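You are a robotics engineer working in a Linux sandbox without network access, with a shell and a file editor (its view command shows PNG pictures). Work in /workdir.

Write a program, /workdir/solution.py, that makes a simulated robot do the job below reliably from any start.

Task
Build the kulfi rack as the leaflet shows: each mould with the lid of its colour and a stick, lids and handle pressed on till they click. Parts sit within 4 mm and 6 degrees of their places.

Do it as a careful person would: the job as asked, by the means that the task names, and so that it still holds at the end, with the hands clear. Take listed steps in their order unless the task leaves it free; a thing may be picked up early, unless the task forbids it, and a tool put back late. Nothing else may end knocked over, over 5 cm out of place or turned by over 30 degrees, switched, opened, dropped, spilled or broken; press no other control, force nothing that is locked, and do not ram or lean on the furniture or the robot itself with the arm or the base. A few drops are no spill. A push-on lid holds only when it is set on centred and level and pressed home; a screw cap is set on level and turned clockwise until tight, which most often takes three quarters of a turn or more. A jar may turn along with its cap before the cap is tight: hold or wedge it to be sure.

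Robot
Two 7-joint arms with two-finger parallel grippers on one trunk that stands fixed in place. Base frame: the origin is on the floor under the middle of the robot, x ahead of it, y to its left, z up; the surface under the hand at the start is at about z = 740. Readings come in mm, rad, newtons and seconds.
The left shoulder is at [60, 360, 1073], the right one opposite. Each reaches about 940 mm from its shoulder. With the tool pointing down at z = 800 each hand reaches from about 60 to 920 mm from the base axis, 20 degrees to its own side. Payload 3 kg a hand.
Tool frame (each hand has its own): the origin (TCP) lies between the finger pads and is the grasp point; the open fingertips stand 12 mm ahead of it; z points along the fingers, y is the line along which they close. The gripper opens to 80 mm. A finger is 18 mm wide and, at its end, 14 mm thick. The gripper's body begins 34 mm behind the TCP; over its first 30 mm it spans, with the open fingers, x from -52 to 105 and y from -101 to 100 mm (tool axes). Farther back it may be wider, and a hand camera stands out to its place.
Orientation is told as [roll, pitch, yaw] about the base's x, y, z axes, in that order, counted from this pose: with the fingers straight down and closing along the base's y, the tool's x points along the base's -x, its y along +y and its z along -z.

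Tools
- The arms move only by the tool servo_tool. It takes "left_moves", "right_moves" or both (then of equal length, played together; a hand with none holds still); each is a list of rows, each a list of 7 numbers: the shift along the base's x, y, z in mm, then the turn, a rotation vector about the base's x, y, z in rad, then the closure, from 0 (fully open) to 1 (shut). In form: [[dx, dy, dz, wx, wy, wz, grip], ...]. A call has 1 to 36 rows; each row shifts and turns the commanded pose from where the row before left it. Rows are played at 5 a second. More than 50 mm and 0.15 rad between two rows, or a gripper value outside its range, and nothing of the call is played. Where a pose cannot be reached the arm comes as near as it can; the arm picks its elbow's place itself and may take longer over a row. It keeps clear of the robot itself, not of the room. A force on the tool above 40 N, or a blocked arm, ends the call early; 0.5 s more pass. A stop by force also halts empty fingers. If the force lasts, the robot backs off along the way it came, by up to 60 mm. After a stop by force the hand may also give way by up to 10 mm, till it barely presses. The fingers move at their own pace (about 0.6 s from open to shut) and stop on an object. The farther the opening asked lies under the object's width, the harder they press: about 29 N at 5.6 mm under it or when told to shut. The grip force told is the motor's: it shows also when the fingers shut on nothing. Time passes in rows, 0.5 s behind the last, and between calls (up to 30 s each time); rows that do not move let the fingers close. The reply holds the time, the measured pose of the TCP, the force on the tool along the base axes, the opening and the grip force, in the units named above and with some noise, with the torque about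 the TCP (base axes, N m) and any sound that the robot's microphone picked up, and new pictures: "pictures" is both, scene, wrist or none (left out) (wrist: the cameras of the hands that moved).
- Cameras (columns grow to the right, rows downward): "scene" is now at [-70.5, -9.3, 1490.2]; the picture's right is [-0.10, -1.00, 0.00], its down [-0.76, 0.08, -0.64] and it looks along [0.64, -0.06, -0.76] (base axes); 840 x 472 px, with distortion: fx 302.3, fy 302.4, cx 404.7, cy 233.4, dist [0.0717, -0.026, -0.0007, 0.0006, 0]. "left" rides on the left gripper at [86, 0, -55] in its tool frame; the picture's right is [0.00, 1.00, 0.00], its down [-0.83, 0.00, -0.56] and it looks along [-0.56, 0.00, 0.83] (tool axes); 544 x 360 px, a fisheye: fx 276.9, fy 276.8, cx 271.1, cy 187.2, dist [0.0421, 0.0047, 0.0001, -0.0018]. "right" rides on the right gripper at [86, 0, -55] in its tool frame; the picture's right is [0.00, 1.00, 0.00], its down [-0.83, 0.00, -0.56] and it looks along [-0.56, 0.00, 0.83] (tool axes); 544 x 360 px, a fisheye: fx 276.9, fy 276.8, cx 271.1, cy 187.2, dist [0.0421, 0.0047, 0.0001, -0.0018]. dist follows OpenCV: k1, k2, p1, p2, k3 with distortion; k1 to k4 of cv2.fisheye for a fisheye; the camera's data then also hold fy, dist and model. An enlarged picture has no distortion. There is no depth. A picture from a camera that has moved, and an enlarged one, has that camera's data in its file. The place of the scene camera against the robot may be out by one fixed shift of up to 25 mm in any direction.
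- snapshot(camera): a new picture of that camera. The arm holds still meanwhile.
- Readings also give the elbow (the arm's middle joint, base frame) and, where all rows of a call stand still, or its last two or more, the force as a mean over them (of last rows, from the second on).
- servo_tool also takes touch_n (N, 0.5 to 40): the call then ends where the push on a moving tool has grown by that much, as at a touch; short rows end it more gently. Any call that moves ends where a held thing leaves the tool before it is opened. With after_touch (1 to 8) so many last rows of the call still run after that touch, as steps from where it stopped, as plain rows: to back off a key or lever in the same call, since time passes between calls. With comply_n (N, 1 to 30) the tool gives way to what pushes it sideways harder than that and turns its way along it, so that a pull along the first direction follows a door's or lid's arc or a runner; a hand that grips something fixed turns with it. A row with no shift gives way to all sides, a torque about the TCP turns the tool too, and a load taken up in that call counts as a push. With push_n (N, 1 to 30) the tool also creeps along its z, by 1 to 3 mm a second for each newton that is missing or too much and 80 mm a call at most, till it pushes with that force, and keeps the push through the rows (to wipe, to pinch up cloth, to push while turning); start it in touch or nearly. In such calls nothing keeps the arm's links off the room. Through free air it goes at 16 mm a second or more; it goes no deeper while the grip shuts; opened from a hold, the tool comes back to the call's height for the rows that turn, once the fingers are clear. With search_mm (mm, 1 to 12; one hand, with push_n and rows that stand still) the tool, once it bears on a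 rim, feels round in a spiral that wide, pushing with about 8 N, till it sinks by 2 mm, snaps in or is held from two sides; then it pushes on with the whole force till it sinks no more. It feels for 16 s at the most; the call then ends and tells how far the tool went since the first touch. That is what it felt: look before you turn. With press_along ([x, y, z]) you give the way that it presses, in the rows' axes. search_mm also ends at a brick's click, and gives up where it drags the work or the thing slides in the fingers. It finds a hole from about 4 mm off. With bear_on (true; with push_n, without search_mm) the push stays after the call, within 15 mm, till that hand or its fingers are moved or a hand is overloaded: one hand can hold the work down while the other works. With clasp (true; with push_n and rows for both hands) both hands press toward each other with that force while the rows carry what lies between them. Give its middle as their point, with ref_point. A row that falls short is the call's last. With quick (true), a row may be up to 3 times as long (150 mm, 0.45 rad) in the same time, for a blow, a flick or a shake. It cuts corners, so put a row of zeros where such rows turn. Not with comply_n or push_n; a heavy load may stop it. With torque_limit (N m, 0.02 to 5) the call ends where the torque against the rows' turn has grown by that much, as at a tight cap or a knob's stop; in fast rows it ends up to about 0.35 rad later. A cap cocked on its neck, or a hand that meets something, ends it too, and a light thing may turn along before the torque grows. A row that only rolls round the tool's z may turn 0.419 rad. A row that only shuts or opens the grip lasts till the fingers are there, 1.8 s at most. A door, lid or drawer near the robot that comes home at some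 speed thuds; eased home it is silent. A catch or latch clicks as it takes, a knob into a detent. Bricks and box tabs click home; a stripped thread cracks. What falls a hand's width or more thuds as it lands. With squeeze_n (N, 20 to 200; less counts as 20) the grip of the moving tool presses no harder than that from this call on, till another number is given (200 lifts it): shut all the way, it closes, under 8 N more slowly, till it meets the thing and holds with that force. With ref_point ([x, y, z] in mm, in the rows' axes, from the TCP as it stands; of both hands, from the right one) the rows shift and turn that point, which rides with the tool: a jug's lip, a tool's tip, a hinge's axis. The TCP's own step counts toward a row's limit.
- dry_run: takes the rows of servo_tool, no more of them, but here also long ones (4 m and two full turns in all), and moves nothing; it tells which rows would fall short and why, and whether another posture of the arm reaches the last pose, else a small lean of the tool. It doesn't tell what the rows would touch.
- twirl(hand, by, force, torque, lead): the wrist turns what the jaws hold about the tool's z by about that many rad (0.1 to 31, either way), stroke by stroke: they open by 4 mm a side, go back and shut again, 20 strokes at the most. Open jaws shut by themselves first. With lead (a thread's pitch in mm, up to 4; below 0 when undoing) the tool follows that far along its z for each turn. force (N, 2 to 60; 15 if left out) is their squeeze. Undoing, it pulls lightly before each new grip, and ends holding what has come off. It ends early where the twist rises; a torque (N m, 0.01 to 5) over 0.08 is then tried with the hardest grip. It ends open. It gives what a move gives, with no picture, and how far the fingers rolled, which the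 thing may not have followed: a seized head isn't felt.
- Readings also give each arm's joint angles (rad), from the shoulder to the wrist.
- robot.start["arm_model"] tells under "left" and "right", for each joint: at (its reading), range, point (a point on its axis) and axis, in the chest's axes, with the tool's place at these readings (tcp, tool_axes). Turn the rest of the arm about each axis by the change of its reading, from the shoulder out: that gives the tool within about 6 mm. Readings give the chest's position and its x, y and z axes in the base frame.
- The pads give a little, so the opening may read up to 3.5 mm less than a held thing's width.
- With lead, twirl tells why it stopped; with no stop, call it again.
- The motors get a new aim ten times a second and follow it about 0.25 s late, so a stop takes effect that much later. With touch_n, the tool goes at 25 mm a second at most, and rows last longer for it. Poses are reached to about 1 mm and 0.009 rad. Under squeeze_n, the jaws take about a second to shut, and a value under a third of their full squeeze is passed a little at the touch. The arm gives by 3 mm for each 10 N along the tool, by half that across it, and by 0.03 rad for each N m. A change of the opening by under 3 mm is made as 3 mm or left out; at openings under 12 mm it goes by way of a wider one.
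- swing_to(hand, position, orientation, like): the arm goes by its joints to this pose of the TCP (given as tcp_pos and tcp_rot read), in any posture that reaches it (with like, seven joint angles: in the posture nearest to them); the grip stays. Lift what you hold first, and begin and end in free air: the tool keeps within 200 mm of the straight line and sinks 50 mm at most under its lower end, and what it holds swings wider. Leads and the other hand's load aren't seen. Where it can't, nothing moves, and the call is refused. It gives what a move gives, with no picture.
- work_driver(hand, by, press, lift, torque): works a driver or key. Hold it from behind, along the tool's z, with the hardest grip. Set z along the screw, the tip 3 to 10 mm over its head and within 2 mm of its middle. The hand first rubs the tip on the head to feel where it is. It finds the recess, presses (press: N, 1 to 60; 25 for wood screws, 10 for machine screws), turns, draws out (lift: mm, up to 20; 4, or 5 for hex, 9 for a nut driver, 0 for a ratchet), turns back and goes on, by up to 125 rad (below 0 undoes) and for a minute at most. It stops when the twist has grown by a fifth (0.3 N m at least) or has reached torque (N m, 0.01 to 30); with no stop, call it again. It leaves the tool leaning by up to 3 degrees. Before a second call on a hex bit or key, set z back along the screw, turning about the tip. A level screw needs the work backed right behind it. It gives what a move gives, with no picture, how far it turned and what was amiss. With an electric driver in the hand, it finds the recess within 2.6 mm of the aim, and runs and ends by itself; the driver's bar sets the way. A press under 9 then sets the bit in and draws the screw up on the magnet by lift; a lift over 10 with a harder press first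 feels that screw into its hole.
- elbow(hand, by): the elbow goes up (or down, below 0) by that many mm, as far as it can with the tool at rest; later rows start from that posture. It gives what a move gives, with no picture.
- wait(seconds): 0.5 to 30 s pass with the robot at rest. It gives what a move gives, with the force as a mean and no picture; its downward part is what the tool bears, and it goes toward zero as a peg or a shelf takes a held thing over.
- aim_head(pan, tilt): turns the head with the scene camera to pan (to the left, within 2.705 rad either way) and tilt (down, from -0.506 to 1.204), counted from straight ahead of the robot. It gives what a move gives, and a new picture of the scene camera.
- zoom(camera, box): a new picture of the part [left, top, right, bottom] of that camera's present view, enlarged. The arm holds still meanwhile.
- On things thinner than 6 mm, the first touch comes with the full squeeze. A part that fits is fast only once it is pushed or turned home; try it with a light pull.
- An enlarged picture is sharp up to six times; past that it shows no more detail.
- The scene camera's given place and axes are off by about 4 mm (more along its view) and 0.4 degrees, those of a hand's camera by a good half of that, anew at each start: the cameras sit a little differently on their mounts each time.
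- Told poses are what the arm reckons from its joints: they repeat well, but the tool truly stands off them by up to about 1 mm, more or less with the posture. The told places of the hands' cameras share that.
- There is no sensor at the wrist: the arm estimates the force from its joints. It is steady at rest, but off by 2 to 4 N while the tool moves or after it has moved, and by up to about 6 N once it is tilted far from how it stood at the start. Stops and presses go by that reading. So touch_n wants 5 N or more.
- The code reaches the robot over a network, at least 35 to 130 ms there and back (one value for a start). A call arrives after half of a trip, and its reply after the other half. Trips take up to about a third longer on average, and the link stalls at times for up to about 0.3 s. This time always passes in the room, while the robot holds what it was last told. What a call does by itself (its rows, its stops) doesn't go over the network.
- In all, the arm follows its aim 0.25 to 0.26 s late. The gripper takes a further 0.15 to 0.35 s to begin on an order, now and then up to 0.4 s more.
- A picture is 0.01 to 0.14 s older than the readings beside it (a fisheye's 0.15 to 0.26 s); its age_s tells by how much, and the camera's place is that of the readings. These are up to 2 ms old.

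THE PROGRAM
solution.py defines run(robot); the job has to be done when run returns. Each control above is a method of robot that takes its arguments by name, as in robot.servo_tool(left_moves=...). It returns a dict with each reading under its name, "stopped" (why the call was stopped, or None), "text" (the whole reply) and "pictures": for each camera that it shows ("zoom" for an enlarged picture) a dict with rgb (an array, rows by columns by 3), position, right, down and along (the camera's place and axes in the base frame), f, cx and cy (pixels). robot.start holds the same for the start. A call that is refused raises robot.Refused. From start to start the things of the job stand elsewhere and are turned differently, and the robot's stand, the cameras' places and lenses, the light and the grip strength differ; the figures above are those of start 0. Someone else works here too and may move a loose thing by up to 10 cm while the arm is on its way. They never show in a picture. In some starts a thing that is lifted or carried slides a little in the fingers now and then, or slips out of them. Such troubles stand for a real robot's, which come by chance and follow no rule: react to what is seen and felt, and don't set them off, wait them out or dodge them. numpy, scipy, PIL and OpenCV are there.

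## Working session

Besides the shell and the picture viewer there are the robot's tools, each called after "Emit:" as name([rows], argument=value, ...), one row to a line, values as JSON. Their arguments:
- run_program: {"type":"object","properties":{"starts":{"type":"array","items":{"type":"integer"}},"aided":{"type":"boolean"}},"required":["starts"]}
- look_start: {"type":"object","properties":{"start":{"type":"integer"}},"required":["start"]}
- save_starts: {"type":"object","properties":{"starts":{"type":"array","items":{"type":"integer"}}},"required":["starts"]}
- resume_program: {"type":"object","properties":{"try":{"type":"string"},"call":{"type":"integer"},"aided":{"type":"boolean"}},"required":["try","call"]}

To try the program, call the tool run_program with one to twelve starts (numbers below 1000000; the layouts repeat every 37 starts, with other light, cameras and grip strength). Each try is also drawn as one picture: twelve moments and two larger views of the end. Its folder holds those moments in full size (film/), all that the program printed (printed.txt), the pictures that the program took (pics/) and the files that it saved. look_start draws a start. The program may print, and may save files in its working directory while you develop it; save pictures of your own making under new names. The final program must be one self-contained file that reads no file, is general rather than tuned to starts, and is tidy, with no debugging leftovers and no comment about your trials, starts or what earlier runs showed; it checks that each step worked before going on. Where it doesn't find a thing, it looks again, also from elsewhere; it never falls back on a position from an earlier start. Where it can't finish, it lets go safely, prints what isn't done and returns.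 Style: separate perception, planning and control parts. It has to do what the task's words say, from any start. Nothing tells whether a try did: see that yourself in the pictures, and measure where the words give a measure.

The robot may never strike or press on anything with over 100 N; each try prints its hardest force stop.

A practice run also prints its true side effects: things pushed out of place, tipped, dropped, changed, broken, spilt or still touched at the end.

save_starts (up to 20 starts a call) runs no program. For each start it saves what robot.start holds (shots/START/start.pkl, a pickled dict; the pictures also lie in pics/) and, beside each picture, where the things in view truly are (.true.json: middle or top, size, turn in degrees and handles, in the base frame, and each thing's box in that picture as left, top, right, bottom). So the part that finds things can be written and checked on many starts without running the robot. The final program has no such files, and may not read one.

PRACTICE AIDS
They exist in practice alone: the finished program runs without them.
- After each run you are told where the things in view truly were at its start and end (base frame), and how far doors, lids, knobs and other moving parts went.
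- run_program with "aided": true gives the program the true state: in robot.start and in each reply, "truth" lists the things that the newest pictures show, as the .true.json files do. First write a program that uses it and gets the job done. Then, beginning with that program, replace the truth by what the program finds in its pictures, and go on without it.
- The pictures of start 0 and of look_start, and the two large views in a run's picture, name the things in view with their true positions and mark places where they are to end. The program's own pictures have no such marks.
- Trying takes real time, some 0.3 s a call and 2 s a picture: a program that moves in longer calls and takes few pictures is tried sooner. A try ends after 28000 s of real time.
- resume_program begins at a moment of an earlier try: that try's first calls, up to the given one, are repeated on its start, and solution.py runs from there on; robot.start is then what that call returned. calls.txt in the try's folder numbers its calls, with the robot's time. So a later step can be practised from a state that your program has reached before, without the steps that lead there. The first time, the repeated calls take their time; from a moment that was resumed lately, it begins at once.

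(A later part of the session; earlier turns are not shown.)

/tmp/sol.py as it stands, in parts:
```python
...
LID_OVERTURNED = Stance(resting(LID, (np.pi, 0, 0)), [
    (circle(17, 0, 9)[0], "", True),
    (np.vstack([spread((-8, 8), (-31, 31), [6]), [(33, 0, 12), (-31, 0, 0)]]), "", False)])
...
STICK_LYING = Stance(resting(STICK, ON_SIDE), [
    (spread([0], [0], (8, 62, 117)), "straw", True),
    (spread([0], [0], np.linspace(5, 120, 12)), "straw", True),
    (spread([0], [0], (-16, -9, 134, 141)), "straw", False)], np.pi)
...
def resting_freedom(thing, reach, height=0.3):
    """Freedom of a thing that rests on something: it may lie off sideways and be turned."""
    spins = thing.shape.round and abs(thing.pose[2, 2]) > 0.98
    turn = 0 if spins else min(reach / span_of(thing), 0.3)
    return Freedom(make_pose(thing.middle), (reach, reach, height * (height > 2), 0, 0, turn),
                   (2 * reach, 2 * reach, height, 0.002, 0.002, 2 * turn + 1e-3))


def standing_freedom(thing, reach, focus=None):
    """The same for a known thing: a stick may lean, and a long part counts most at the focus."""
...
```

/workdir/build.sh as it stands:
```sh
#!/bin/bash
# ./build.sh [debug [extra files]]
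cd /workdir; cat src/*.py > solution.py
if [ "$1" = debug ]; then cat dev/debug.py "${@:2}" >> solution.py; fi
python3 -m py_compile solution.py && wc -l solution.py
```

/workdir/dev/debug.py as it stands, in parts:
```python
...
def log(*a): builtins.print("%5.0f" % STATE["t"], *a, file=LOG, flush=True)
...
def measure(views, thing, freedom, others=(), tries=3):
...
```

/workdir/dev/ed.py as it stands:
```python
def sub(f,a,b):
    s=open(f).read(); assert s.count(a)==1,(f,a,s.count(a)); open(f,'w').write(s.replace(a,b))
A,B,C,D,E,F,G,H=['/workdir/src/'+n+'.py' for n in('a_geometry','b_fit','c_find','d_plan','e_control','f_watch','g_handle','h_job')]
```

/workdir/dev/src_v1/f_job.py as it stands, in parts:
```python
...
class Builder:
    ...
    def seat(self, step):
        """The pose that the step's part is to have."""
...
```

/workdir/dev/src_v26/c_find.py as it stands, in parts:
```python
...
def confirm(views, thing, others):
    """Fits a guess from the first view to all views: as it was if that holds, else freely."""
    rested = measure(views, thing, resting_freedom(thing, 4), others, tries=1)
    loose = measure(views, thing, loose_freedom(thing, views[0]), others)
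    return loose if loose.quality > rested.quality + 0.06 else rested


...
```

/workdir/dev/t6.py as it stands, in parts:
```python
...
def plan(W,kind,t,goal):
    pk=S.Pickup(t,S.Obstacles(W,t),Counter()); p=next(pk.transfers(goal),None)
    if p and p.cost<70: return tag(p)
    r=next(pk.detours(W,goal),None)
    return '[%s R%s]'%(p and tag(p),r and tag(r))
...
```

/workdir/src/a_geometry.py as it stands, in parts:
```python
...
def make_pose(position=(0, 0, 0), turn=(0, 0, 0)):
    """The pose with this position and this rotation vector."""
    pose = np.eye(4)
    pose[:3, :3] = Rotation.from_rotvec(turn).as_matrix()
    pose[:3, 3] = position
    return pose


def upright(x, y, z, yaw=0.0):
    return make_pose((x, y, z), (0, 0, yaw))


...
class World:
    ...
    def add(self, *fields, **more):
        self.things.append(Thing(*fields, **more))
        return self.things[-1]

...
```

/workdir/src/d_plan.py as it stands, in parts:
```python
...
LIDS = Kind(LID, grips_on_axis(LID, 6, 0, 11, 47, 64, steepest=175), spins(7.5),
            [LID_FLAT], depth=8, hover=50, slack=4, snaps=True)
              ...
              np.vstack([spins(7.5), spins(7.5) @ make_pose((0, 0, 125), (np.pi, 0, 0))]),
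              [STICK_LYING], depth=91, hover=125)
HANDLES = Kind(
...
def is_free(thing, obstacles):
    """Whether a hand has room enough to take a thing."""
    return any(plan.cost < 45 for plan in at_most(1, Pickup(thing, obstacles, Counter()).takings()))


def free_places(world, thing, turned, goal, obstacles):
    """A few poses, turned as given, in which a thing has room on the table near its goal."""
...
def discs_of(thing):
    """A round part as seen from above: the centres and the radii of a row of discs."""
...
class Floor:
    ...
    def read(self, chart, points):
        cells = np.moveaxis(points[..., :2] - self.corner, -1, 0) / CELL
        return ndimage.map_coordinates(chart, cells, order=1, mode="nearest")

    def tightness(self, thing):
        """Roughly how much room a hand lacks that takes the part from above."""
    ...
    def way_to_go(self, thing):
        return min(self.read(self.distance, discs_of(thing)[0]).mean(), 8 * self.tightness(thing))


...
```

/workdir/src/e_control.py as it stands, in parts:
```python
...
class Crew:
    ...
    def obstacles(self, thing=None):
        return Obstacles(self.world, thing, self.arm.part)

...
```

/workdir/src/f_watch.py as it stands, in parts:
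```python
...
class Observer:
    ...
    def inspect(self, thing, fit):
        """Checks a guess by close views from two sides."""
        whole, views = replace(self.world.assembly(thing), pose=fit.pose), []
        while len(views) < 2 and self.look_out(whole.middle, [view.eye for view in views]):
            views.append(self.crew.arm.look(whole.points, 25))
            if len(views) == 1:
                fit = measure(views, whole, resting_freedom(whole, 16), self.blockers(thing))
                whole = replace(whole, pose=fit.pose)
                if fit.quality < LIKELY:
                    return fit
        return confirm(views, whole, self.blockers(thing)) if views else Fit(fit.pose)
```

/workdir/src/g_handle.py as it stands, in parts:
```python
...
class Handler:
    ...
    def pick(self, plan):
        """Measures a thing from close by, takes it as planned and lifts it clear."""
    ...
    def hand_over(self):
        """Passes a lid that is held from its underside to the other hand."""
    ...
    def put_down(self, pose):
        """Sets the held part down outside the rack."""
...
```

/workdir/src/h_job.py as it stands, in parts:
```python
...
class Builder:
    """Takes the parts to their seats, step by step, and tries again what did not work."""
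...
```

```bash
cd /workdir; awk '/STEP RAKE/{f=1} f{print} /STEP orange lid/{if(f) exit}' runs/028_start35/log.txt | cut -c1-210; echo; awk '/STEP RAKE/{f=1} f{print}' runs/028_start13/log.txt | cut -c1-200 | grep -v "^ *[0-9]*    #[0-9]* [lr] [0-9]*  \[" | head -120
```

```text
  517 ** STEP RAKE orange lid [760.8  72.9 749.5] l+0:0
  528    #265 l 11  [580.8 130.7 910.4] [  0.1   0.  -70.7] F [ 1.4  0.2 -0.2] gap 50.5
  528  fit144 sight stick q0.80 d [0.5 0.5 0. ] lean 0.2 dyaw 0.0 ERR [-0.7  1.1  0.7] tilt 0
  530    #267 l 3  [580.8 130.5 894.6] [  0.1   0.  -70.7] F [1.3 0.8 0. ] gap 22.4
  532    #268 l 6 {'touch_n': 10} [581.3 130.9 865.1] [  0.2   0.  -70.7] F [ 0.8 -0.3  0.2] gap 22.4
  533    #269 l 2  [581.3 131.1 864.7] [ -0.4  -0.1 -70.2] F [1.2 0.1 0.2] gap 22.4
  534    #270 l 3  [581.3 131.1 864.6] [ -0.4  -0.1 -70.2] F [ 1.  -0.1  0. ] gap 4.9
  536    #271 l 7  [581.4 131.7 913.4] [ -0.4  -0.1 -70.2] F [1.8 1.1 0.1] gap 4.9
  536 SERIES [c29 at [781.5  60.9 749.5] way [-8.7  5.   0. ] len 10 lean 15 -> [752.1  77.9 749.5]]
  549    #273 l 36  [ 685.2   88.  1197.8] [-6.3 -5.8 -4.8] F [1.2 0.3 0.7] gap 4.9
  556    #274 l 31  [765.8  54.4 971.3] [-11.1 -10.5  46.4] F [ 1.   1.  -0.9] gap 4.9
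  556  fit145 measure_hold stick q0.80 d [1.1 0.7 0.5] lean 15.8 dyaw 0.1 ERR [-0.2 -0.  -0.3] tilt 15
  556  fit146 measure_hold stick q0.82 d [ 2.7  2.  -0.6] lean 15.2 dyaw 0.0 ERR [ 1.4  1.3 -1.4] tilt 15
  557    #276 l 2  [766.   53.6 971.8] [-10.7  -9.6  45.8] F [ 1.6  0.7 -0.5] gap 4.9
  563    #277 l 24 {'touch_n': 7} [766.1  53.4 857.3] [-10.7  -9.6  45.8] F [1.  1.1 0.3] gap 4.9
  566    #278 l 9 {'touch_n': 6} [766.1  53.2 852.9] [-10.7  -9.6  45.8] F [1.  1.5 0.4] gap 4.9 stopped in row 9 (left hand): TOUCH
  566    #279 l 2  [766.2  53.2 852.9] [-10.7  -9.6  45.8] F [1.1 1.5 0. ] gap 4.9
  569    #280 l 9 {'touch_n': 7} [743.7  66.9 853.5] [-10.7  -9.6  45.8] F [ 1.2 -0.5  0.5] gap 4.9
  570    #281 l 3  [746.7  65.3 853.5] [-10.7  -9.6  45.8] F [1.2 0.1 0.1] gap 4.9
  570 ** locate orange lid [752.1  77.9 749.5]
  573    #282 wait
  577    #284 l 16  [746.7  65.3 971.6] [-10.7  -9.6  45.8] F [ 1.9  0.7 -0.8] gap 4.9
  584    #285 l 31  [ 721.3  103.4 1049.5] [  0.2  -0.1 -39.8] F [1.8 0.5 0.9] gap 4.9
  584  fit147 guess orange lid q0.73 d [-4.   1.3  0.1] lean 0.1 dyaw -0.0 ERR [-0.9  0.2  0.6] tilt 0
  584  fit148 find orange lid q0.73 d [ 4.  -1.3  0.1] lean 0.0 dyaw -0.0 ERR [-0.9  0.2  0.6] tilt 0
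  584  fit149 find orange lid q0.67 d [ 2.1  3.9 -0.3] lean 180.0 dyaw -0.0 ERR [-2.8  1.8  0.2] tilt 0
  584  fit150 find orange lid q0.34 d [11.5 -4.7 -0. ] lean 90.0 dyaw 160.3 ERR [ 6.6  0.2 15. ] tilt 0
  584  fit151 find orange lid q0.31 d [4.9 3.4 0. ] lean 90.0 dyaw -4.5 ERR [-7.  15.3 15. ] tilt 0
  584  fit152 find orange lid q0.30 d [ 9.9 -6.1 -0. ] lean 90.0 dyaw 156.6 ERR [-5.5  2.3 15. ] tilt 0
  584  fit153 find orange lid q0.30 d [3.3 5.1 0. ] lean 90.0 dyaw -158.3 ERR [-8.6 -7.5 15. ] tilt 0
  584  fit154 find orange lid q0.33 d [ 3.1 10.6  0. ] lean 90.0 dyaw 167.8 ERR [ 8.7 19.1 15. ] tilt 0
  584  fit155 find orange lid q0.28 d [ 6.2  8.7 -0. ] lean 90.0 dyaw 11.0 ERR [11.8 31.1 15. ] tilt 0
  589    #288 l 10  [ 728.2  113.1 1049.6] [  0.2  -0.1 -60.1] F [0.7 0.9 1. ] gap 4.9
  589  fit156 inspect orange lid q0.84 d [0.5 0.2 0. ] lean 0.0 dyaw 0.0 ERR [-0.4  0.4  0.6] tilt 0
  595    #291 l 22  [ 708.8   79.6 1050.3] [ 0.2 -0.1  0.2] F [ 0.   2.  -1.1] gap 4.9
  595  fit157 confirm orange lid q0.82 d [-0.  -0.2 -0.3] lean 0.0 dyaw -0.0 ERR [-0.4  0.1  0.3] tilt 0
  595  fit158 confirm orange lid q0.86 d [ 0.1 -0.3 -0.7] lean 0.3 dyaw -0.0 ERR [-0.3  0.1 -0.2] tilt 0
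  595 ** located orange lid True [748.6  79.1 749.3] lean 0
  601    #294 l 16  [580.  130.3 934.2] [  0.3   0.8 -40. ] F [ 1.9  1.6 -0.5] gap 4.9
  601  fit159 measure_hold stick q0.70 d [-0.1  0.2 -0.2] lean 0.2 dyaw 0.0 ERR [-0.6  0.3  0.3] tilt 1
  601  fit160 measure_hold stick q0.70 d [ 1.1 -1.3 -0.4] lean 0.4 dyaw -0.0 ERR [-0.3 -0.1 -0.2] tilt 1
  601  fit161 sight holder q0.55 d [-0.1 -0.3 -0.1] lean 0.1 dyaw -0.1
  604    #296 l 4  [580.2 130.4 904.4] [  0.3   0.8 -40. ] F [ 0.7  0.7 -0.3] gap 4.9
  606    #297 l 7 {'touch_n': 9} [580.3 130.5 871.9] [  0.3   0.8 -40. ] F [1.2 0.2 0.9] gap 4.9
  608    #298 l 7 {'touch_n': 9} [580.7 130.3 864.6] [  0.4   1.  -40. ] F [0.3 0.5 9.4] gap 4.9
  609    #299 l 3  [580.8 130.3 864.6] [  0.3   0.8 -40. ] F [ 1.3 -0.6  1. ] gap 4.9
  611    #300 l 3  [580.8 130.3 864.7] [  0.3   0.8 -40. ] F [ 1.6 -0.3  0.7] gap 21.8
  613    #301 l 5  [580.4 130.4 893.8] [  0.3   0.8 -40. ] F [ 0.   1.4 -0.4] gap 21.8
  614    #302 l 3  [580.1 130.1 909.5] [  0.3   0.8 -40. ] F [ 0.6  1.5 -0.8] gap 21.8
  614  fit162 sees_in_place stick q0.78 d [ 0.8 -1.   0.8] lean 0.8 dyaw 0.0 ERR [-0.5  0.3  0.3] tilt 2
  614    #304 dry_run left hand would fall short: row 10, 24 (row 10: the arm is stretched; short by 4.0 mm and 0.035 rad; another posture of the arm reaches the last pose)
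  614    #305 dry_run left hand would fall short: row 24 (row 24: the arm is stretched; short by 13.0 mm and 0.0 rad; another posture of the arm reaches the last pose)
  614    #306 dry_run left hand would fall short: row 8, 9, 10, 22, 23, 24 (row 8: the arm is stretched; short by 37.0 mm and 0.262 rad; another posture of the arm reaches the last pose)
  614    #307 dry_run left hand would fall short: row 10, 24 (row 10: the arm is stretched; short by 4.0 mm and 0.035 rad; another posture of the arm reaches the last pose)
  614    #308 dry_run left hand would fall short: row 24 (row 24: the arm is stretched; short by 13.0 mm and 0.0 rad; another posture of the arm reaches the last pose)
  629    #310 l 27  [ 360.   459.3 1400.2] [-0.1  0.  -0.3] F [ 1.   0.3 -0.5] gap 21.8
  629    #311 dry_run right hand would fall short: row 10, 11, 23, 24, 25 (row 10: the arm is stretched; short by 46.0 mm and 0.087 rad; another posture of the arm reaches the last pose)
  629    #312 dry_run right hand would fall short: row 10, 24 (row 10: the arm is stretched; short by 11.0 mm and 0.017 rad; another posture of the arm reaches the last pose)
  629    #313 dry_run left hand would fall short: row 9, 23 (row 9: the arm is stretched; short by 8.0 mm and 0.017 rad; another posture of the arm reaches the last pose)
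  629    #314 dry_run left hand would fall short: row 9, 23 (row 9: the arm is stretched; short by 8.0 mm and 0.017 rad; another posture of the arm reaches the last pose)
  629    #315 dry_run left hand would fall short: row 8, 20 (row 8: the arm is stretched; short by 8.0 mm and 0.017 rad; another posture of the arm reaches the last pose)
  629    #316 dry_run left hand would fall short: row 8, 9, 10, 22, 23, 24 (row 8: the arm is stretched; short by 23.0 mm and 0.07 rad; another posture of the arm reaches the last pose)
  629    #317 dry_run right hand would fall short: row 10, 11, 23, 24, 25, 26 (row 10: the arm is stretched; short by 46.0 mm and 0.087 rad; another posture of the arm reaches the last pose)
  629    #318 dry_run right hand would fall short: row 10, 24, 25, 26 (row 10: the arm is stretched; short by 11.0 mm and 0.017 rad; another posture of the arm reaches the last pose)
  629 STEP orange lid r+42:49 ASIDE [400.  81. 740.] [748.6  79.1 749.3]

  572 ** STEP RAKE pink lid [ 761.7 -227.   749.6] r+0:0
  592  fit147 sight stick q0.79 d [-0.3  0.5  0. ] lean 0.1 dyaw -0.0 ERR [-0.2 -0.   0.2] tilt 0
  596    #298 r 6 {'touch_n': 10} [ 606.8 -247.9  864.4] [ 0.   0.  56.9] F [-1.4 -0.3  2.5] gap 22.4
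  600 SERIES [c31 at [ 755.5 -203.8  749.6] way [ 2.6 -9.7  0. ] len 20 lean 15 -> [ 766.9 -246.3  749.6]]
  618  fit148 measure_hold stick q0.86 d [0.4 0.7 1.1] lean 15.5 dyaw 0.1 ERR [ 0.5 -0.1  0.3] tilt 15
  618  fit149 measure_hold stick q0.87 d [0.9 1.2 0.9] lean 15.1 dyaw 0.0 ERR [1.  0.4 0.1] tilt 15
  625    #306 r 24 {'touch_n': 7} [ 732.4 -210.9  856.8] [  0.  -14.4  45.1] F [0.  0.1 1. ] gap 4.8
  628    #307 r 9 {'touch_n': 6} [ 732.7 -211.3  853.5] [  0.  -14.4  45.1] F [-0.3  0.6  0.7] gap 4.8 stopped in row 8 (right hand): TOUCH
  632    #309 r 12 {'touch_n': 7} [ 740.9 -244.9  854.1] [  0.  -14.4  45.1] F [-0.4  0.2 -1.1] gap 4.8
  633 ** locate pink lid [ 766.9 -246.3  749.6]
  635    #311 wait
  643  fit150 guess pink lid q0.79 d [ 2.5 -3.9 -0. ] lean 0.1 dyaw -0.0 ERR [ 0.4 -1.2  0.5] tilt 0
  643  fit151 find pink lid q0.79 d [3.5 4.1 0. ] lean 0.0 dyaw -0.0 ERR [ 0.4 -1.2  0.5] tilt 0
  643  fit152 find pink lid q0.66 d [ 4.4  3.3 -0.3] lean 180.0 dyaw 0.0 ERR [-2.2 -2.   0.2] tilt 0
  643  fit153 find pink lid q0.44 d [12.9  4.9 -0. ] lean 90.0 dyaw 12.1 ERR [ 6.2 -0.4 15. ] tilt 0
  643  fit154 find pink lid q0.27 d [5.1 2.8 0. ] lean 90.0 dyaw -17.3 ERR [-8.6  8.  15. ] tilt 0
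  643  fit155 find pink lid q0.33 d [11.1  6.  -0. ] lean 90.0 dyaw -1.7 ERR [-2.6 -2.8 15. ] tilt 0
  643  fit156 find pink lid q0.31 d [8.6 6.2 0. ] lean 90.0 dyaw -170.6 ERR [ 2.  -9.6 15. ] tilt 0
  643  fit157 find pink lid q0.32 d [ 2.6 -9.2 -0. ] lean 90.0 dyaw 167.8 ERR [-0.6 -0.5 15. ] tilt 0
  643  fit158 find pink lid q0.27 d [ 7.1 -2.2 -0. ] lean 90.0 dyaw 179.0 ERR [-10. -25.  15.] tilt 0
  647  fit159 inspect pink lid q0.94 d [-0.   0.6  0.1] lean 0.0 dyaw -0.0 ERR [ 0.4 -0.7  0.6] tilt 0
  652  fit160 confirm pink lid q0.92 d [ 0.   0.1 -0. ] lean 0.0 dyaw 0.0 ERR [ 0.4 -0.6  0.5] tilt 0
  652  fit161 confirm pink lid q0.92 d [ 0.1  0.1 -0.1] lean 0.2 dyaw 0.1 ERR [ 0.4 -0.6  0.5] tilt 0
  652 ** located pink lid True [ 769.4 -249.6  749.5] lean 0
  657  fit162 measure_hold stick q0.75 d [-0.5 -0.  -0.2] lean 0.1 dyaw -0.0 ERR [ 0.1 -0.8  0.6] tilt 1
  657  fit163 measure_hold stick q0.77 d [-0.6  0.4  1.8] lean 0.7 dyaw 0.0 ERR [-0.8  0.3  1.7] tilt 1
  657  fit164 sight holder q0.66 d [0.  0.5 0. ] lean 0.1 dyaw 0.0
  662    #326 r 7 {'touch_n': 9} [ 606.9 -247.1  872.8] [  0.1   0.6 -48.1] F [ 1.4 -1.4  2.4] gap 4.8
  664    #327 r 7 {'touch_n': 9} [ 607.6 -246.6  864.5] [  0.1   0.5 -48.1] F [ 0.3 -2.4  9.8] gap 4.8
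  670  fit165 sees_in_place stick q0.76 d [ 1.7 -1.7  0.6] lean 0.1 dyaw 0.0 ERR [ 0.8 -1.6  0.1] tilt 2
  670 STEP pink lid r-7:13 [ 769.4 -249.6  749.5]
  677  fit166 sight pink lid q0.68 d [0.6 0.  0.2] lean 0.0 dyaw -0.0 ERR [ 1.  -0.6  0.7] tilt 0
  680    #337 r 6 {'touch_n': 10} [ 770.1 -249.7  754.7] [-0.1 -7.1  8.9] F [ 1.6 -0.3  2.8] gap 63.8
  694  fit167 measure_hold pink lid q0.89 d [-0.8 -0.6  0.8] lean 0.2 dyaw -0.0 ERR [-0.3 -0.6  0.3] tilt 0
  694  fit168 measure_hold pink lid q0.89 d [-0.8 -0.7  0.9] lean 0.2 dyaw 0.0 ERR [-0.4 -0.7  0.4] tilt 0
  694  fit169 sight pink mould q0.87 d [-0.1 -0.7  0.3] lean 0.0 dyaw 0.0 ERR [ 0.3 -0.3  0.8] tilt 0
  698    #345 r 9 {'touch_n': 9} [526.7 -47.1 843.1] [-0.1 -7.1 54.6] F [ 0.1 -1.3  1.5] gap 46.8 stopped in row 9 (right hand): TOUCH
  701    #346 r 9 {'touch_n': 20} [526.6 -46.8 842.1] [-0.1 -7.3 54.6] F [-0.2 -1.5 -1.1] gap 46.8 heard: snap stopped in row 8 (right hand): TOUCH
  707  fit170 sees_in_place pink lid q0.89 d [ 0.4 -0.5  0.5] lean 0.1 dyaw -0.0 ERR [-0.3  0.2  0.5] tilt 0
  707 STEP orange stick r+0:1 [ 603.2 -319.9  810.1]
  712  fit171 sight stick q0.91 d [0.  0.6 0. ] lean 0.1 dyaw -0.0 ERR [-0.8 -0.3  0.1] tilt 0
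  715    #357 r 6 {'touch_n': 10} [ 603.4 -319.5  864.6] [ 0.   0.  49.7] F [ 0.3 -0.1  0.6] gap 21.8
  727  fit172 measure_hold stick q0.87 d [ 0.1  0.8 -0.5] lean 1.1 dyaw 0.0 ERR [ 0.6  0.4 -0.8] tilt 0
  727  fit173 measure_hold stick q0.88 d [-0.1  0.6 -0.9] lean 1.6 dyaw 0.0 ERR [ 0.4  0.2 -1.3] tilt 0
  727  fit174 sight orange lid q0.85 d [-0.3 -0.5  0.1] lean 0.0 dyaw 0.0 ERR [-0.2  0.6  0.1] tilt 0
  733    #365 r 18 {'touch_n': 9} [535.7  59.5 881. ] [-0.2  1.3 47.2] F [ 0.7 -1.4  2.9] gap 4.8
  735    #366 r 7 {'touch_n': 9} [536.   59.7 872. ] [-0.3  1.3 47.2] F [-0.5 -1.5  7.4] gap 4.8
  741  fit175 sees_in_place stick q0.87 d [-0.2 -1.1 -0.2] lean 0.1 dyaw -0.0 ERR [-0.4  0.5  0.3] tilt 0
  741 STEP green stick r+0:0 [ 607.1 -247.9  810.5]
  746  fit176 sight stick q0.83 d [ 0.2 -1.5  0. ] lean 2.3 dyaw -0.0 ERR [-0.7 -1.4 -0.5] tilt 2
  749    #376 r 6 {'touch_n': 10} [ 609.6 -250.4  865.3] [ 2.4 -0.2 56.8] F [1.5 0.3 1.9] gap 21.6
  753 ** green stick: the stick slipped out of the fingers
  754 ** locate stick [ 607.  -249.6  855.4]
  757    #381 wait
  760  fit177 guess stick q0.65 d [ 7.4 12.5 -0. ] lean 2.6 dyaw -0.0 ERR [ 5.7  9.1 -0.5] tilt 3
  760  fit178 find stick q0.38 d [ 7.9  5.8 -0. ] lean 90.0 dyaw -4.6 ERR [194.9 -12.8 -67.5] tilt 0
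  760  fit179 find stick q0.43 d [ 7.4 -5.4 -0. ] lean 90.0 dyaw 175.4 ERR [190.4 -25.5 -67.5] tilt 0
  760  fit180 find stick q0.37 d [10.8 11.4 -0. ] lean 90.0 dyaw -172.4 ERR [193.3 -10.7 -68.5] tilt 3
  760  fit181 find stick q0.36 d [-0.7  6.   0. ] lean 90.0 dyaw 179.3 ERR [151.3  -9.1 -67.5] tilt 0
  760  fit182 find stick q0.67 d [-3.6 -8.3  0. ] lean 90.0 dyaw 1.8 ERR [ 25.9   8.1 -67.5] tilt 0
  760  fit183 find stick q0.44 d [11.4 -2.   0. ] lean 90.0 dyaw 7.3 ERR [194.9   0.4 -67.5] tilt 0
  763  fit184 inspect stick q0.69 d [-5.4 -8.1  0. ] lean 2.5 dyaw 0.0 ERR [ 0.3  0.9 -0.5] tilt 3
  767  fit185 confirm stick q0.49 d [-0.2 -0.3  0. ] lean 2.5 dyaw 0.0 ERR [ 0.1  0.6 -0.5] tilt 3
  767  fit186 confirm stick q0.71 d [-0.6 -1.5  6. ] lean 2.7 dyaw 0.5 ERR [-0.3 -0.6  5.6] tilt 3
  767 ** located stick True [ 608.7 -246.6  816.6] lean 3
  767 STEP green stick r+0:0 [ 609.  -212.   810.3]
  772  fit187 sight stick q0.90 d [-0.6  0.8  0. ] lean 0.0 dyaw -0.0 ERR [ 0.4 -0.2  0.3] tilt 0
  775    #395 r 6 {'touch_n': 10} [ 608.4 -211.4  865.4] [ 0.1  0.  57.1] F [ 1.4 -2.   1.6] gap 22.1
  784  fit188 measure_hold stick q0.84 d [-0.1  1.  -0.1] lean 0.9 dyaw 0.0 ERR [ 0.4  0.2 -0.2] tilt 0
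  784  fit189 measure_hold stick q0.89 d [0.1 1.2 0.5] lean 0.3 dyaw 0.0 ERR [0.5 0.5 0.4] tilt 0
  784  fit190 sight green lid q0.85 d [-0.3  0.6  0.1] lean 0.0 dyaw 0.0 ERR [-0.3  0.2  0.1] tilt 0
  790    #403 r 18 {'touch_n': 9} [530.1   5.3 881.6] [-0.2  1.1 54.8] F [2.  1.1 0.9] gap 4.8
  792    #404 r 7 {'touch_n': 9} [530.2   5.2 871.7] [-0.2  1.2 54.8] F [ 0.2 -2.1  7.6] gap 4.8
  798  fit191 sees_in_place stick q0.86 d [ 0.8 -1.5 -0.1] lean 0.1 dyaw -0.0 ERR [ 0.5  0.7 -0.6] tilt 1
  798 STEP pink stick r+0:0 [ 605.1 -283.9  810.2]
  803  fit192 sight stick q0.89 d [-0.2  0.8  0. ] lean 0.0 dyaw -0.0 ERR [-0.1 -0.1  0.2] tilt 0
  806    #414 r 6 {'touch_n': 10} [ 605.1 -282.8  865.6] [ 0.   0.3 49.2] F [ 0.6 -0.4  1.4] gap 21.6
  816  fit193 measure_hold stick q0.90 d [0.6 0.7 0.5] lean 0.8 dyaw 0.0 ERR [0.3 0.6 0.4] tilt 0
  816  fit194 measure_hold stick q0.89 d [0.5 0.5 0.7] lean 0.9 dyaw 0.0 ERR [0.2 0.4 0.6] tilt 0
  816  fit195 sight pink lid q0.85 d [ 0.5 -0.4  0.1] lean 0.0 dyaw 0.0 ERR [-0.2  0.4  0.1] tilt 0
  824    #423 r 18 {'touch_n': 9} [526.  -49.  879.4] [-0.2  0.5 47.3] F [ 0.4 -0.8  1.5] gap 4.8
  826    #424 r 7 {'touch_n': 9} [526.4 -49.1 872.3] [-0.2  0.6 47.2] F [-1.3 -0.4  1.3] gap 4.8 stopped in row 7 (right hand): TOUCH
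  832  fit196 sees_in_place stick q0.84 d [ 0.1 -0.7 -0.1] lean 0.3 dyaw -0.0 ERR [-0.1  0.7 -0.6] tilt 1
  832 STEP purple stick r+0:0 [ 608.7 -246.6  816.6]
  836  fit197 sight stick q0.75 d [-0.  -0.3  0. ] lean 2.8 dyaw 0.0 ERR [-0.3 -0.9  5.6] tilt 3
  839    #434 r 6 {'touch_n': 10} [ 611.2 -247.3  871. ] [ 2.7  1.4 57.5] F [1.7 0.1 3.3] gap 21.6
  847  fit198 measure_hold stick q0.83 d [-0.8 -0.   0.6] lean 1.1 dyaw 0.0 ERR [-0.6 -0.9  6.6] tilt 0
  847  fit199 measure_hold stick q0.85 d [-0.4  0.6 -5.1] lean 0.8 dyaw 0.0 ERR [-0.2 -0.3  0.9] tilt 0
  847  fit200 sight purple lid q0.86 d [ 0.6 -0.1  0. ] lean 0.0 dyaw 0.0 ERR [-0.6 -0.1  0. ] tilt 0
  854    #442 r 18 {'touch_n': 9} [ 521.3 -102.1  878.5] [-0.1 -0.8 54.4] F [-0.1 -0.6  1. ] gap 3.9
  855    #443 r 7 {'touch_n': 9} [ 522.3 -101.8  878.2] [-0.1 -0.8 54.4] F [ 0.3 -1.1  1.5] gap 3.9 stopped in row 4 (right hand): TOUCH
  872    #444 r 3 {'push_n': 12, 'search_mm': 4, 'press_along': [0, 0, -1]} [ 521.2 -100.4  876.9] [-0.2 -0.8 53.4] F [ 0.9 -0.3  7.9] gap 3.9 the right tool went since the first touch: [-0.2, 0.8, -1
  872 ** purple stick: the stick does not go in
  877  fit201 measure_hold stick q0.92 d [-0.6 -1.6  0.7] lean 1.8 dyaw 0.0 ERR [-1.  -0.9  5.7] tilt 1
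  877  fit202 measure_hold stick q0.93 d [-1.7 -2.  -0.9] lean 0.3 dyaw -0.0 ERR [-1.2 -1.3  3.4] tilt 1
  877  fit203 sight purple lid q0.84 d [ 0.2 -0.7  0.1] lean 0.0 dyaw 0.0 ERR [-0.4 -0.9  0.1] tilt 0
  886    #452 r 18 {'touch_n': 9} [ 521.2 -102.9  879.8] [ 0.2 -2.7 54.4] F [ 0.8 -0.6  1. ] gap 3.9
  888    #453 r 7 {'touch_n': 9} [ 521.5 -102.7  876.8] [ 0.2 -2.7 54.4] F [ 1.2 -1.4 -0.5] gap 3.9 stopped in row 6 (right hand): TOUCH
  905    #454 r 3 {'push_n': 12, 'search_mm': 4, 'press_along': [0, 0, -1]} [ 521.9 -101.5  875.2] [-0.2 -2.8 53.4] F [ 0.9 -2.2 10.4] gap 3.9 the right tool went since the first touch: [-0.2, 1.2, -1
  905 ** purple stick: the stick does not go in
  910  fit204 measure_hold stick q0.89 d [-0.6 -1.  -0.6] lean 0.7 dyaw 0.0 ERR [-0.9 -0.7  3.7] tilt 1
  910  fit205 measure_hold stick q0.89 d [-2.5 -3.3 -0.3] lean 0.6 dyaw -0.0 ERR [-1.4 -1.4  2.7] tilt 1
  910  fit206 sight purple lid q0.86 d [ 0.3 -0.5  0. ] lean 0.0 dyaw 0.0 ERR [-0.1 -0.3  0.1] tilt 0
  917    #460 r 18 {'touch_n': 9} [ 521.6 -102.7  880.2] [ 0.  -3.7 55. ] F [-0.5 -0.6  1.6] gap 3.9
  919    #461 r 7 {'touch_n': 9} [ 522.2 -102.4  875.2] [ 0.  -3.7 55. ] F [-0.4 -1.6  0.6] gap 3.9 stopped in row 7 (right hand): TOUCH
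  936    #462 r 3 {'push_n': 12, 'search_mm': 4, 'press_along': [0, 0, -1]} [ 523.3 -102.9  874. ] [ 0.1 -3.7 55.1] F [1.1 0.  8. ] gap 4.2 the right tool went since the first touch: [0.7, -0.1, -1.2]
  942  fit207 sees_in_place stick q0.85 d [ 0.9 -0.7  0. ] lean 0.2 dyaw -0.0 ERR [-0.2 -0.   0.5] tilt 0
  942 STEP handle r+0:3 [400.4 -58.3 804.5]
  946  fit208 sight deck q0.81 d [ 1.  -0.9  0.1] lean 0.1 dyaw 0.2 ERR [-0.2 -0.5  0.4] tilt 0
  949  fit209 sight handle q0.76 d [-0.3  0.5 -0.3] lean 0.0 dyaw 0.0
  954    #475 r 6 {'touch_n': 10} [399.8 -57.2 851.4] [-23.9  -0.1  91.5] F [-0.2  0.8  2. ] gap 36.1
  962  fit210 measure_hold handle q0.67 d [-0.1  0.1  0.3] lean 0.4 dyaw 0.0
  962  fit211 measure_hold handle q0.67 d [-0.1 -0.   0.8] lean 0.5 dyaw 0.0
  962  fit212 sight orange lid q0.83 d [ 0.7 -0.3  0.1] lean 0.0 dyaw 0.0 ERR [ 0.4 -0.7  0.2] tilt 0
  970    #486 r 12 {'touch_n': 9} [529.5 -20.8 908. ] [-23.6   0.1  84.9] F [-0.7  0.6  1.6] gap 15.4 stopped in row 12 (right hand): TOUCH
  972    #487 r 9 {'touch_n': 20} [528.9 -20.7 906.6] [-23.7   0.   85. ] F [-0.2  0.6  0.4] gap 15.4 heard: snap stopped in row 8 (right hand): TOUCH
  979  fit213 sees_in_place handle q0.73 d [-0.   0.9  0.9] lean 0.1 dyaw 0.0
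  979 ** untwist right [-64.5 -13.8 101.8 130.7  -5.7  29.3 -40.8]
  987    #496 swing_to
  991 ** The rack is built.
```

```bash
cd /workdir/dev; python3 - <<'E'
from ed import *
sub(D,'''        return min(self.read(self.distance, discs_of(thing)[0]).mean(), 8 * self.tightness(thing))''','''        distance = self.read(self.distance, discs_of(thing)[0]).mean()
        return min(distance, 8 * self.tightness(thing)) + 0.2 * distance''')
sub(D,'plan.cost < 45 for plan','plan.cost < 35 for plan')
sub(D,'[STICK_LYING], depth=91, hover=125)','[STICK_LYING], depth=91, hover=125, slack=8)')
sub(C,'rested = measure(views, thing, resting_freedom(thing, 4), others, tries=1)','rested = measure(views, thing, standing_freedom(thing, 4), others, tries=1)')
sub(F,'resting_freedom(whole, 16)','standing_freedom(whole, 16)')
E
cat > x_flip.py <<'E'


# ---- practice only: turns lids over on purpose, to test the hand-over
FLIP = make_pose((0, 0, 11), (np.pi, 0, 0)); FLIPPED = set()
_transfer = Builder.transfer
def transfer(self, seat, plan):
    if seat.kind is not LIDS or plan.thing in FLIPPED or len(FLIPPED) >= 3: return _transfer(self, seat, plan)
    lid = plan.thing; FLIPPED.add(lid); log("** FLIP", lid.name)
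    self.handler.pick(plan)
    arm = self.crew.arm; arm.hold = arm.hold @ FLIP
    self.observer.look_at_hold = lambda: None
    try: self.handler.hand_over()
    finally: del self.observer.look_at_hold
    arm = self.crew.arm; arm.hold = arm.first_hold = arm.hold @ FLIP
    over = upright(*lid.pose[:2, 3], 0) @ LID_OVERTURNED.rest
    for pose in [over, *free_places(self.world, lid, LID_OVERTURNED.rest, lid.pose, self.crew.obstacles())]:
        try: return self.handler.put_down(pose)
        except Setback as why: log("**", why)
Builder.transfer = transfer
E
cd ..; ./build.sh debug dev/x_flip.py
```

```text
2764 solution.py
```

Emit:
run_program(starts=[0,35], aided=true)

```text
start 0: the program ran to its end; ended at 1172 s after 599 calls; force stops 0; side effects: none; picture: runs/029_start0/film.png
truly, at the start (base frame, mm): kulfi rack base middle [643.0, -99.0, 753.0], turned -135.0 degrees; rack post middle [553.0, -315.0, 782.0], turned -142.0 degrees; rack post middle [497.0, -360.0, 782.0], turned -142.0 degrees; holed deck middle [517.0, 25.0, 762.0], turned -135.0 degrees; orange kulfi mould middle [815.0, 12.0, 782.0], turned 180.0 degrees; bamboo stick middle [592.0, -336.0, 810.0], turned -142.0 degrees; green kulfi mould middle [726.0, 112.0, 782.0], turned -127.0 degrees; bamboo stick middle [564.0, -358.0, 810.0], turned -142.0 degrees; pink kulfi mould middle [823.0, 127.0, 782.0], turned -154.0 degrees; bamboo stick middle [536.0, -380.0, 810.0], turned -142.0 degrees; purple kulfi mould middle [753.0, 233.0, 782.0], turned 120.0 degrees; bamboo stick middle [507.0, -403.0, 810.0], turned -142.0 degrees; orange mould lid middle [361.0, -203.0, 749.0], turned -171.0 degrees; green mould lid middle [385.0, -112.0, 749.0], turned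 -136.0 degrees; pink mould lid middle [447.0, -296.0, 749.0], turned 147.0 degrees; purple mould lid middle [484.0, -215.0, 749.0], turned -67.0 degrees
truly, at the end (base frame, mm): kulfi rack base middle [643.0, -99.0, 753.0], turned -135.0 degrees; rack post middle [557.0, -185.0, 784.0], turned -113.0 degrees; rack post middle [730.0, -13.0, 784.0], turned -59.0 degrees; holed deck middle [644.0, -99.0, 800.0], turned 45.0 degrees; orange kulfi mould middle [700.0, -42.0, 792.0], turned -174.0 degrees; bamboo stick middle [625.0, -119.0, 817.0], turned -139.0 degrees; green kulfi mould middle [663.0, -79.0, 792.0], turned -167.0 degrees; bamboo stick middle [700.0, -42.0, 817.0], turned -139.0 degrees; pink kulfi mould middle [625.0, -118.0, 792.0], turned -125.0 degrees; bamboo stick middle [663.0, -79.0, 817.0], turned -138.0 degrees; purple kulfi mould middle [587.0, -156.0, 792.0], turned 81.0 degrees; bamboo stick middle [587.0, -157.0, 817.0], turned -142.0 degrees; orange mould lid middle [700.0, -42.0, 837.0], turned -125.0 degrees; green mould lid middle [663.0, -79.0, 837.0], turned 169.0 degrees; pink mould lid middle [625.0, -118.0, 837.0], turned 83.0 degrees; purple mould lid middle [587.0, -156.0, 837.0], turned -40.0 degrees
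  857 ** pink lid: the pink lid is not where it was
  857 ** locate pink lid [ 357.  -170.6  749.5]
  879 ** located pink lid True [ 388.2 -265.7  750.1] lean 180
  894 ** STEP HANDOVER
 1093 ** untwist right [-81.7  -3.7  76.9 147.1   6.8  34.  -48.2]
 1172 ** The rack is built.

start 35: the program ran to its end; ended at 1429 s after 683 calls; force stops 0; side effects: none; picture: runs/029_start35/film.png
truly, at the start (base frame, mm): kulfi rack base middle [530.0, 344.0, 753.0], turned -74.0 degrees; rack post middle [543.0, 109.0, 782.0], turned -86.0 degrees; rack post middle [549.0, 37.0, 782.0], turned -86.0 degrees; holed deck middle [363.0, 337.0, 762.0], turned -92.0 degrees; orange kulfi mould middle [483.0, 560.0, 782.0], turned 168.0 degrees; bamboo stick middle [582.0, 130.0, 810.0], turned -86.0 degrees; green kulfi mould middle [434.0, 640.0, 782.0], turned 175.0 degrees; bamboo stick middle [585.0, 94.0, 810.0], turned -86.0 degrees; pink kulfi mould middle [591.0, 583.0, 782.0], turned -35.0 degrees; bamboo stick middle [587.0, 58.0, 810.0], turned -86.0 degrees; purple kulfi mould middle [365.0, 577.0, 782.0], turned -119.0 degrees; bamboo stick middle [590.0, 22.0, 810.0], turned -86.0 degrees; orange mould lid middle [761.0, 73.0, 749.0], turned 65.0 degrees; green mould lid middle [341.0, 92.0, 749.0], turned -178.0 degrees; pink mould lid middle [454.0, 64.0, 749.0], turned -176.0 degrees; purple mould lid middle [424.0, 150.0, 749.0], turned -109.0 degrees
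truly, at the end (base frame, mm): kulfi rack base middle [530.0, 344.0, 753.0], turned -74.0 degrees; rack post middle [564.0, 227.0, 784.0], turned 173.0 degrees; holed deck middle [530.0, 345.0, 800.0], turned -74.0 degrees; orange kulfi mould middle [507.0, 423.0, 792.0], turned 162.0 degrees; bamboo stick middle [506.0, 423.0, 817.0], turned 46.0 degrees; green kulfi mould middle [522.0, 371.0, 792.0], turned 148.0 degrees; bamboo stick middle [537.0, 320.0, 817.0], turned -68.0 degrees; pink kulfi mould middle [538.0, 320.0, 792.0], turned -50.0 degrees; bamboo stick middle [522.0, 372.0, 817.0], turned -75.0 degrees; purple kulfi mould middle [553.0, 268.0, 792.0], turned -117.0 degrees; bamboo stick middle [554.0, 268.0, 817.0], turned -74.0 degrees; orange mould lid middle [507.0, 423.0, 837.0], turned 64.0 degrees; green mould lid middle [522.0, 371.0, 837.0], turned -157.0 degrees; pink mould lid middle [538.0, 320.0, 837.0], turned -42.0 degrees; purple mould lid middle [553.0, 268.0, 837.0], turned 169.0 degrees; bow handle middle [530.0, 344.0, 859.0], turned -74.0 degrees
 1234 ** green stick: the fingers closed to 0 mm, not on the stick
 1236 ** locate holder [564.5  74.2 764.8]
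 1250 ** located holder True [563.5  74.1 764.2] lean 0
 1250 ** locate stick [581.8  83.4 810.5]
 1287 ** located stick True [581.3  95.9 810. ] lean 3
 1429 ** The rack is built.
```

```bash
cd /workdir; for s in 0 35; do echo "== $s"; grep -E "\*\*|STEP" runs/029_start$s/log.txt | cut -c1-150; done; awk '/STEP HANDOVER/{n++} n==2{print; if(++k>22) exit}' runs/029_start0/log.txt | cut -c1-200
```

```text
== 0
  144 STEP left post r-21:8 [ 495.1 -360.2  781.6]
  150 ** untwist right [-117.2  -18.8  125.3  158.3    4.3   -3.7   44.3]
  188 STEP right post r-28:7 [ 552.  -316.1  781.7]
  218 STEP deck r-21/:18 [516.9  24.9 764.5]
  262 STEP orange mould r-21:6 [815.2  11.  782.7]
  300 STEP green mould l+7:3 [725.7 112.3 782.7]
  334 STEP pink mould l-14:5 [823.1 126.5 782.8]
  369 STEP purple mould l+0:4 [753.  233.1 782.8]
  413 ** FLIP orange lid
  427 ** STEP HANDOVER
  465 ** the orange lid can't be set there as it is held
  465 ** the orange lid can't be set there as it is held
  486 ** untwist left [ 153.   -67.2 -124.8   88.4  -62.5   44.1    1.8]
  496 STEP orange lid l+175:0 [756.7 138.5 749.5]
  509 ** STEP HANDOVER
  571 ** FLIP green lid
  584 ** STEP HANDOVER
  620 ** untwist right [107.1 -84.8 -78.4 151.1   7.8  11.2 -32.5]
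  656 ** untwist left [ 113.3   38.  -155.6   98.6   16.2  115.8  -39.8]
  671 STEP green lid r-175:0 [ 385.2 -112.7  749.5]
  686 ** STEP HANDOVER
  752 ** FLIP pink lid
  766 ** STEP HANDOVER
  808 ** the pink lid can't be set there as it is held
  837 ** untwist left [ 111.3   38.2 -154.7   98.3   17.2  116.4  -40.8]
  850 STEP pink lid r-168:1 [ 357.  -170.6  749.5]
  857 ** pink lid: the pink lid is not where it was
  857 ** locate pink lid [ 357.  -170.6  749.5]
  879 ** located pink lid True [ 388.2 -265.7  750.1] lean 180
  879 STEP pink lid r-161:1 [ 388.2 -265.7  750.1]
  894 ** STEP HANDOVER
  962 STEP purple lid r-7:1 [ 484.  -214.6  749.8]
  994 STEP orange stick r+0:0 [ 562.6 -358.5  810.2]
 1026 STEP green stick r+0:0 [ 534.1 -380.6  810.1]
 1059 STEP pink stick r+0:0 [ 591.  -336.5  810.2]
 1088 STEP purple stick r+0:0 [ 505.7 -402.7  810.1]
 1093 ** untwist right [-81.7  -3.7  76.9 147.1   6.8  34.  -48.2]
 1131 STEP handle r-14:3 [549.3  -8.2 804.6]
 1172 ** The rack is built.
== 35
  143 STEP left post l-21:11 [542.5 109.  782.1]
  181 STEP right post l-28:8 [548.1  37.2 782.2]
  228 STEP deck r-14/:54 [362.6 336.7 764.5]
  279 STEP orange mould l+0:1 [482.9 560.  782.5]
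  314 STEP green mould l+0:2 [433.7 639.9 782.6]
  345 STEP pink mould l+0:2 [590.9 583.2 782.7]
  380 STEP purple mould l-7:2 [364.8 576.5 782.6]
  415 ** FLIP green lid
  429 ** STEP HANDOVER
  496 ** untwist right [ 113.    38.1 -155.6   98.7   16.6  115.6  -39.9]
  510 STEP green lid l-175:0 [341.3  91.8 749.5]
  525 ** STEP HANDOVER
  563 ** green lid: the green lid can't be set there as it is held
  563 ** green lid: the green lid can't be set there as it is held
  563 ** green lid: the green lid can't be set there as it is held
  563 ** green lid: the green lid is not in
  591 STEP green lid l+7:1 [340.6  91.4 749.5]
  627 ** FLIP pink lid
  641 ** STEP HANDOVER
  715 ** untwist right [ 108.4   39.1 -153.7   98.2   18.4  116.9  -42.3]
  728 STEP pink lid l-175:0 [453.8  64.1 749.5]
  744 ** STEP HANDOVER
  826 ** FLIP purple lid
  841 ** STEP HANDOVER
  921 ** untwist right [ 115.2   37.6 -156.5   98.9   15.9  115.1  -39. ]
  936 STEP purple lid l-175:0 [423.5 149.3 749.5]
  951 ** STEP HANDOVER
 1037 ** STEP RAKE orange lid [760.9  73.  749.5] l+0:0
 1092 ** locate orange lid [730.9  21.1 749.5]
 1116 ** located orange lid True [730.3  14.7 749.6] lean 0
 1135 STEP orange lid l+7:5 [730.3  14.7 749.6]
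 1177 ** untwist left [-95.1  16.1  84.9 146.6 -40.7  34.9 -87.8]
 1187 STEP orange stick l+0:0 [581.1 129.7 810.5]
 1221 STEP green stick l+0:0 [583.9  93.8 810.5]
 1234 ** green stick: the fingers closed to 0 mm, not on the stick
 1236 ** locate holder [564.5  74.2 764.8]
 1250 ** located holder True [563.5  74.1 764.2] lean 0
 1250 ** locate stick [581.8  83.4 810.5]
 1287 ** located stick True [581.3  95.9 810. ] lean 3
 1287 STEP green stick l+0:0 [586.   58.1 809.9]
 1322 STEP pink stick l+7:0 [581.3  95.9 810. ]
 1353 STEP purple stick l+0:0 [589.1  22.2 809.9]
 1385 STEP handle l+0:12 [408.5 335.2 804.5]
 1429 ** The rack is built.
  509 ** STEP HANDOVER
  512    #266 l 14  [ 756.5  138.8 1129.7] [ -0.1  -4.9 -52.5] F [ 0.7 -0.8 -2. ] gap 46.9
  512  fit138 measure_hold orange lid q0.94 d [-0.   0.1  0.5] lean 179.8 dyaw -0.0 ERR [-0.6 -0.1  0.4] tilt 180
  512  fit139 measure_hold orange lid q0.95 d [-0.1  0.1  0.6] lean 179.8 dyaw 0.0 ERR [-0.6 -0.1  0.4] tilt 180
  520    #270 l 35  [ 470.2   -5.  1149.9] [-90.9  -7.5   5.2] F [0.8 2.  0.6] gap 46.9
  521    #271 l 2  [ 470.2   -5.  1149.8] [-90.9  -7.5   5.2] F [1.  2.  0.5] gap 46.9
  529    #272 r 36  [ 441.  -166.7 1224.2] [-12.  -56.4  78.5] F [ 0.  -0.6 -0.2] gap 63.8
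  533    #273 r 19  [ 468.   -68.8 1166.1] [-28.8 -73.8 117.5] F [1.6 0.4 0.1] gap 63.8
  537    #274 r 13 {'touch_n': 10} [ 470.3   -6.4 1150.7] [-28.8 -73.7 117.4] F [-1.3  0.9 -0.1] gap 63.8
  538    #275 r 2  [ 470.2   -6.2 1150.5] [-28.  -74.3 117. ] F [-0.2  1.4  0. ] gap 63.8
  540    #276 r 3  [ 470.2   -6.8 1150.5] [-28.  -74.3 117. ] F [-1.3  1.   0.3] gap 46.9
  541    #277 l 3  [ 470.1   -5.1 1149.8] [-90.9  -7.5   5.2] F [ 1.2  2.1 -0.4] gap 63.8
  544    #278 l 9  [ 464.8   59.9 1149. ] [-90.9  -7.5   5.2] F [ 1.1  1.8 -0.6] gap 63.8
  549    #280 l 22  [ 360.3  459.7 1399.8] [ 0.1  0.  -0.1] F [-0.4 -0.2 -0.8] gap 63.8
  557    #282 r 32  [700.6 -42.3 884.9] [-0.2 13.7 82.4] F [0.  0.9 0.3] gap 46.9
  557  fit140 measure_hold orange lid q0.81 d [-0.8 -0.9  2.1] lean 0.2 dyaw -0.0 ERR [-0.3 -0.9  1.5] tilt 0
  557  fit141 measure_hold orange lid q0.81 d [-0.8 -1.   2.2] lean 0.2 dyaw 0.0 ERR [-0.3 -1.   1.6] tilt 0
  557  fit142 sight orange mould q0.76 d [0.3 0.7 0.1] lean 0.0 dyaw -0.0 ERR [-0.2 -0.2  0.6] tilt 0
  560    #284 r 5  [701.6 -39.8 846.5] [-0.2 13.7 82.4] F [-0.7  0.8  0.3] gap 46.9
  562    #285 r 10 {'touch_n': 9} [702.4 -39.2 834.6] [-0.2 13.8 82.4] F [-1.5 -0.8  1.9] gap 46.9 stopped in row 10 (right hand): TOUCH
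  565    #286 r 9 {'touch_n': 20} [702.7 -39.2 833.3] [-0.3 13.5 82.4] F [-2.   1.2  1. ] gap 46.9 heard: snap stopped in row 9 (right hand): TOUCH
  566    #287 r 2  [702.1 -40.  833.2] [ 0.1 13.9 82. ] F [-0.3  1.4  0.5] gap 46.9
  567    #288 r 2  [702.  -40.  833.2] [ 0.1 13.9 82. ] F [-0.3  1.2  0.5] gap 46.9
```

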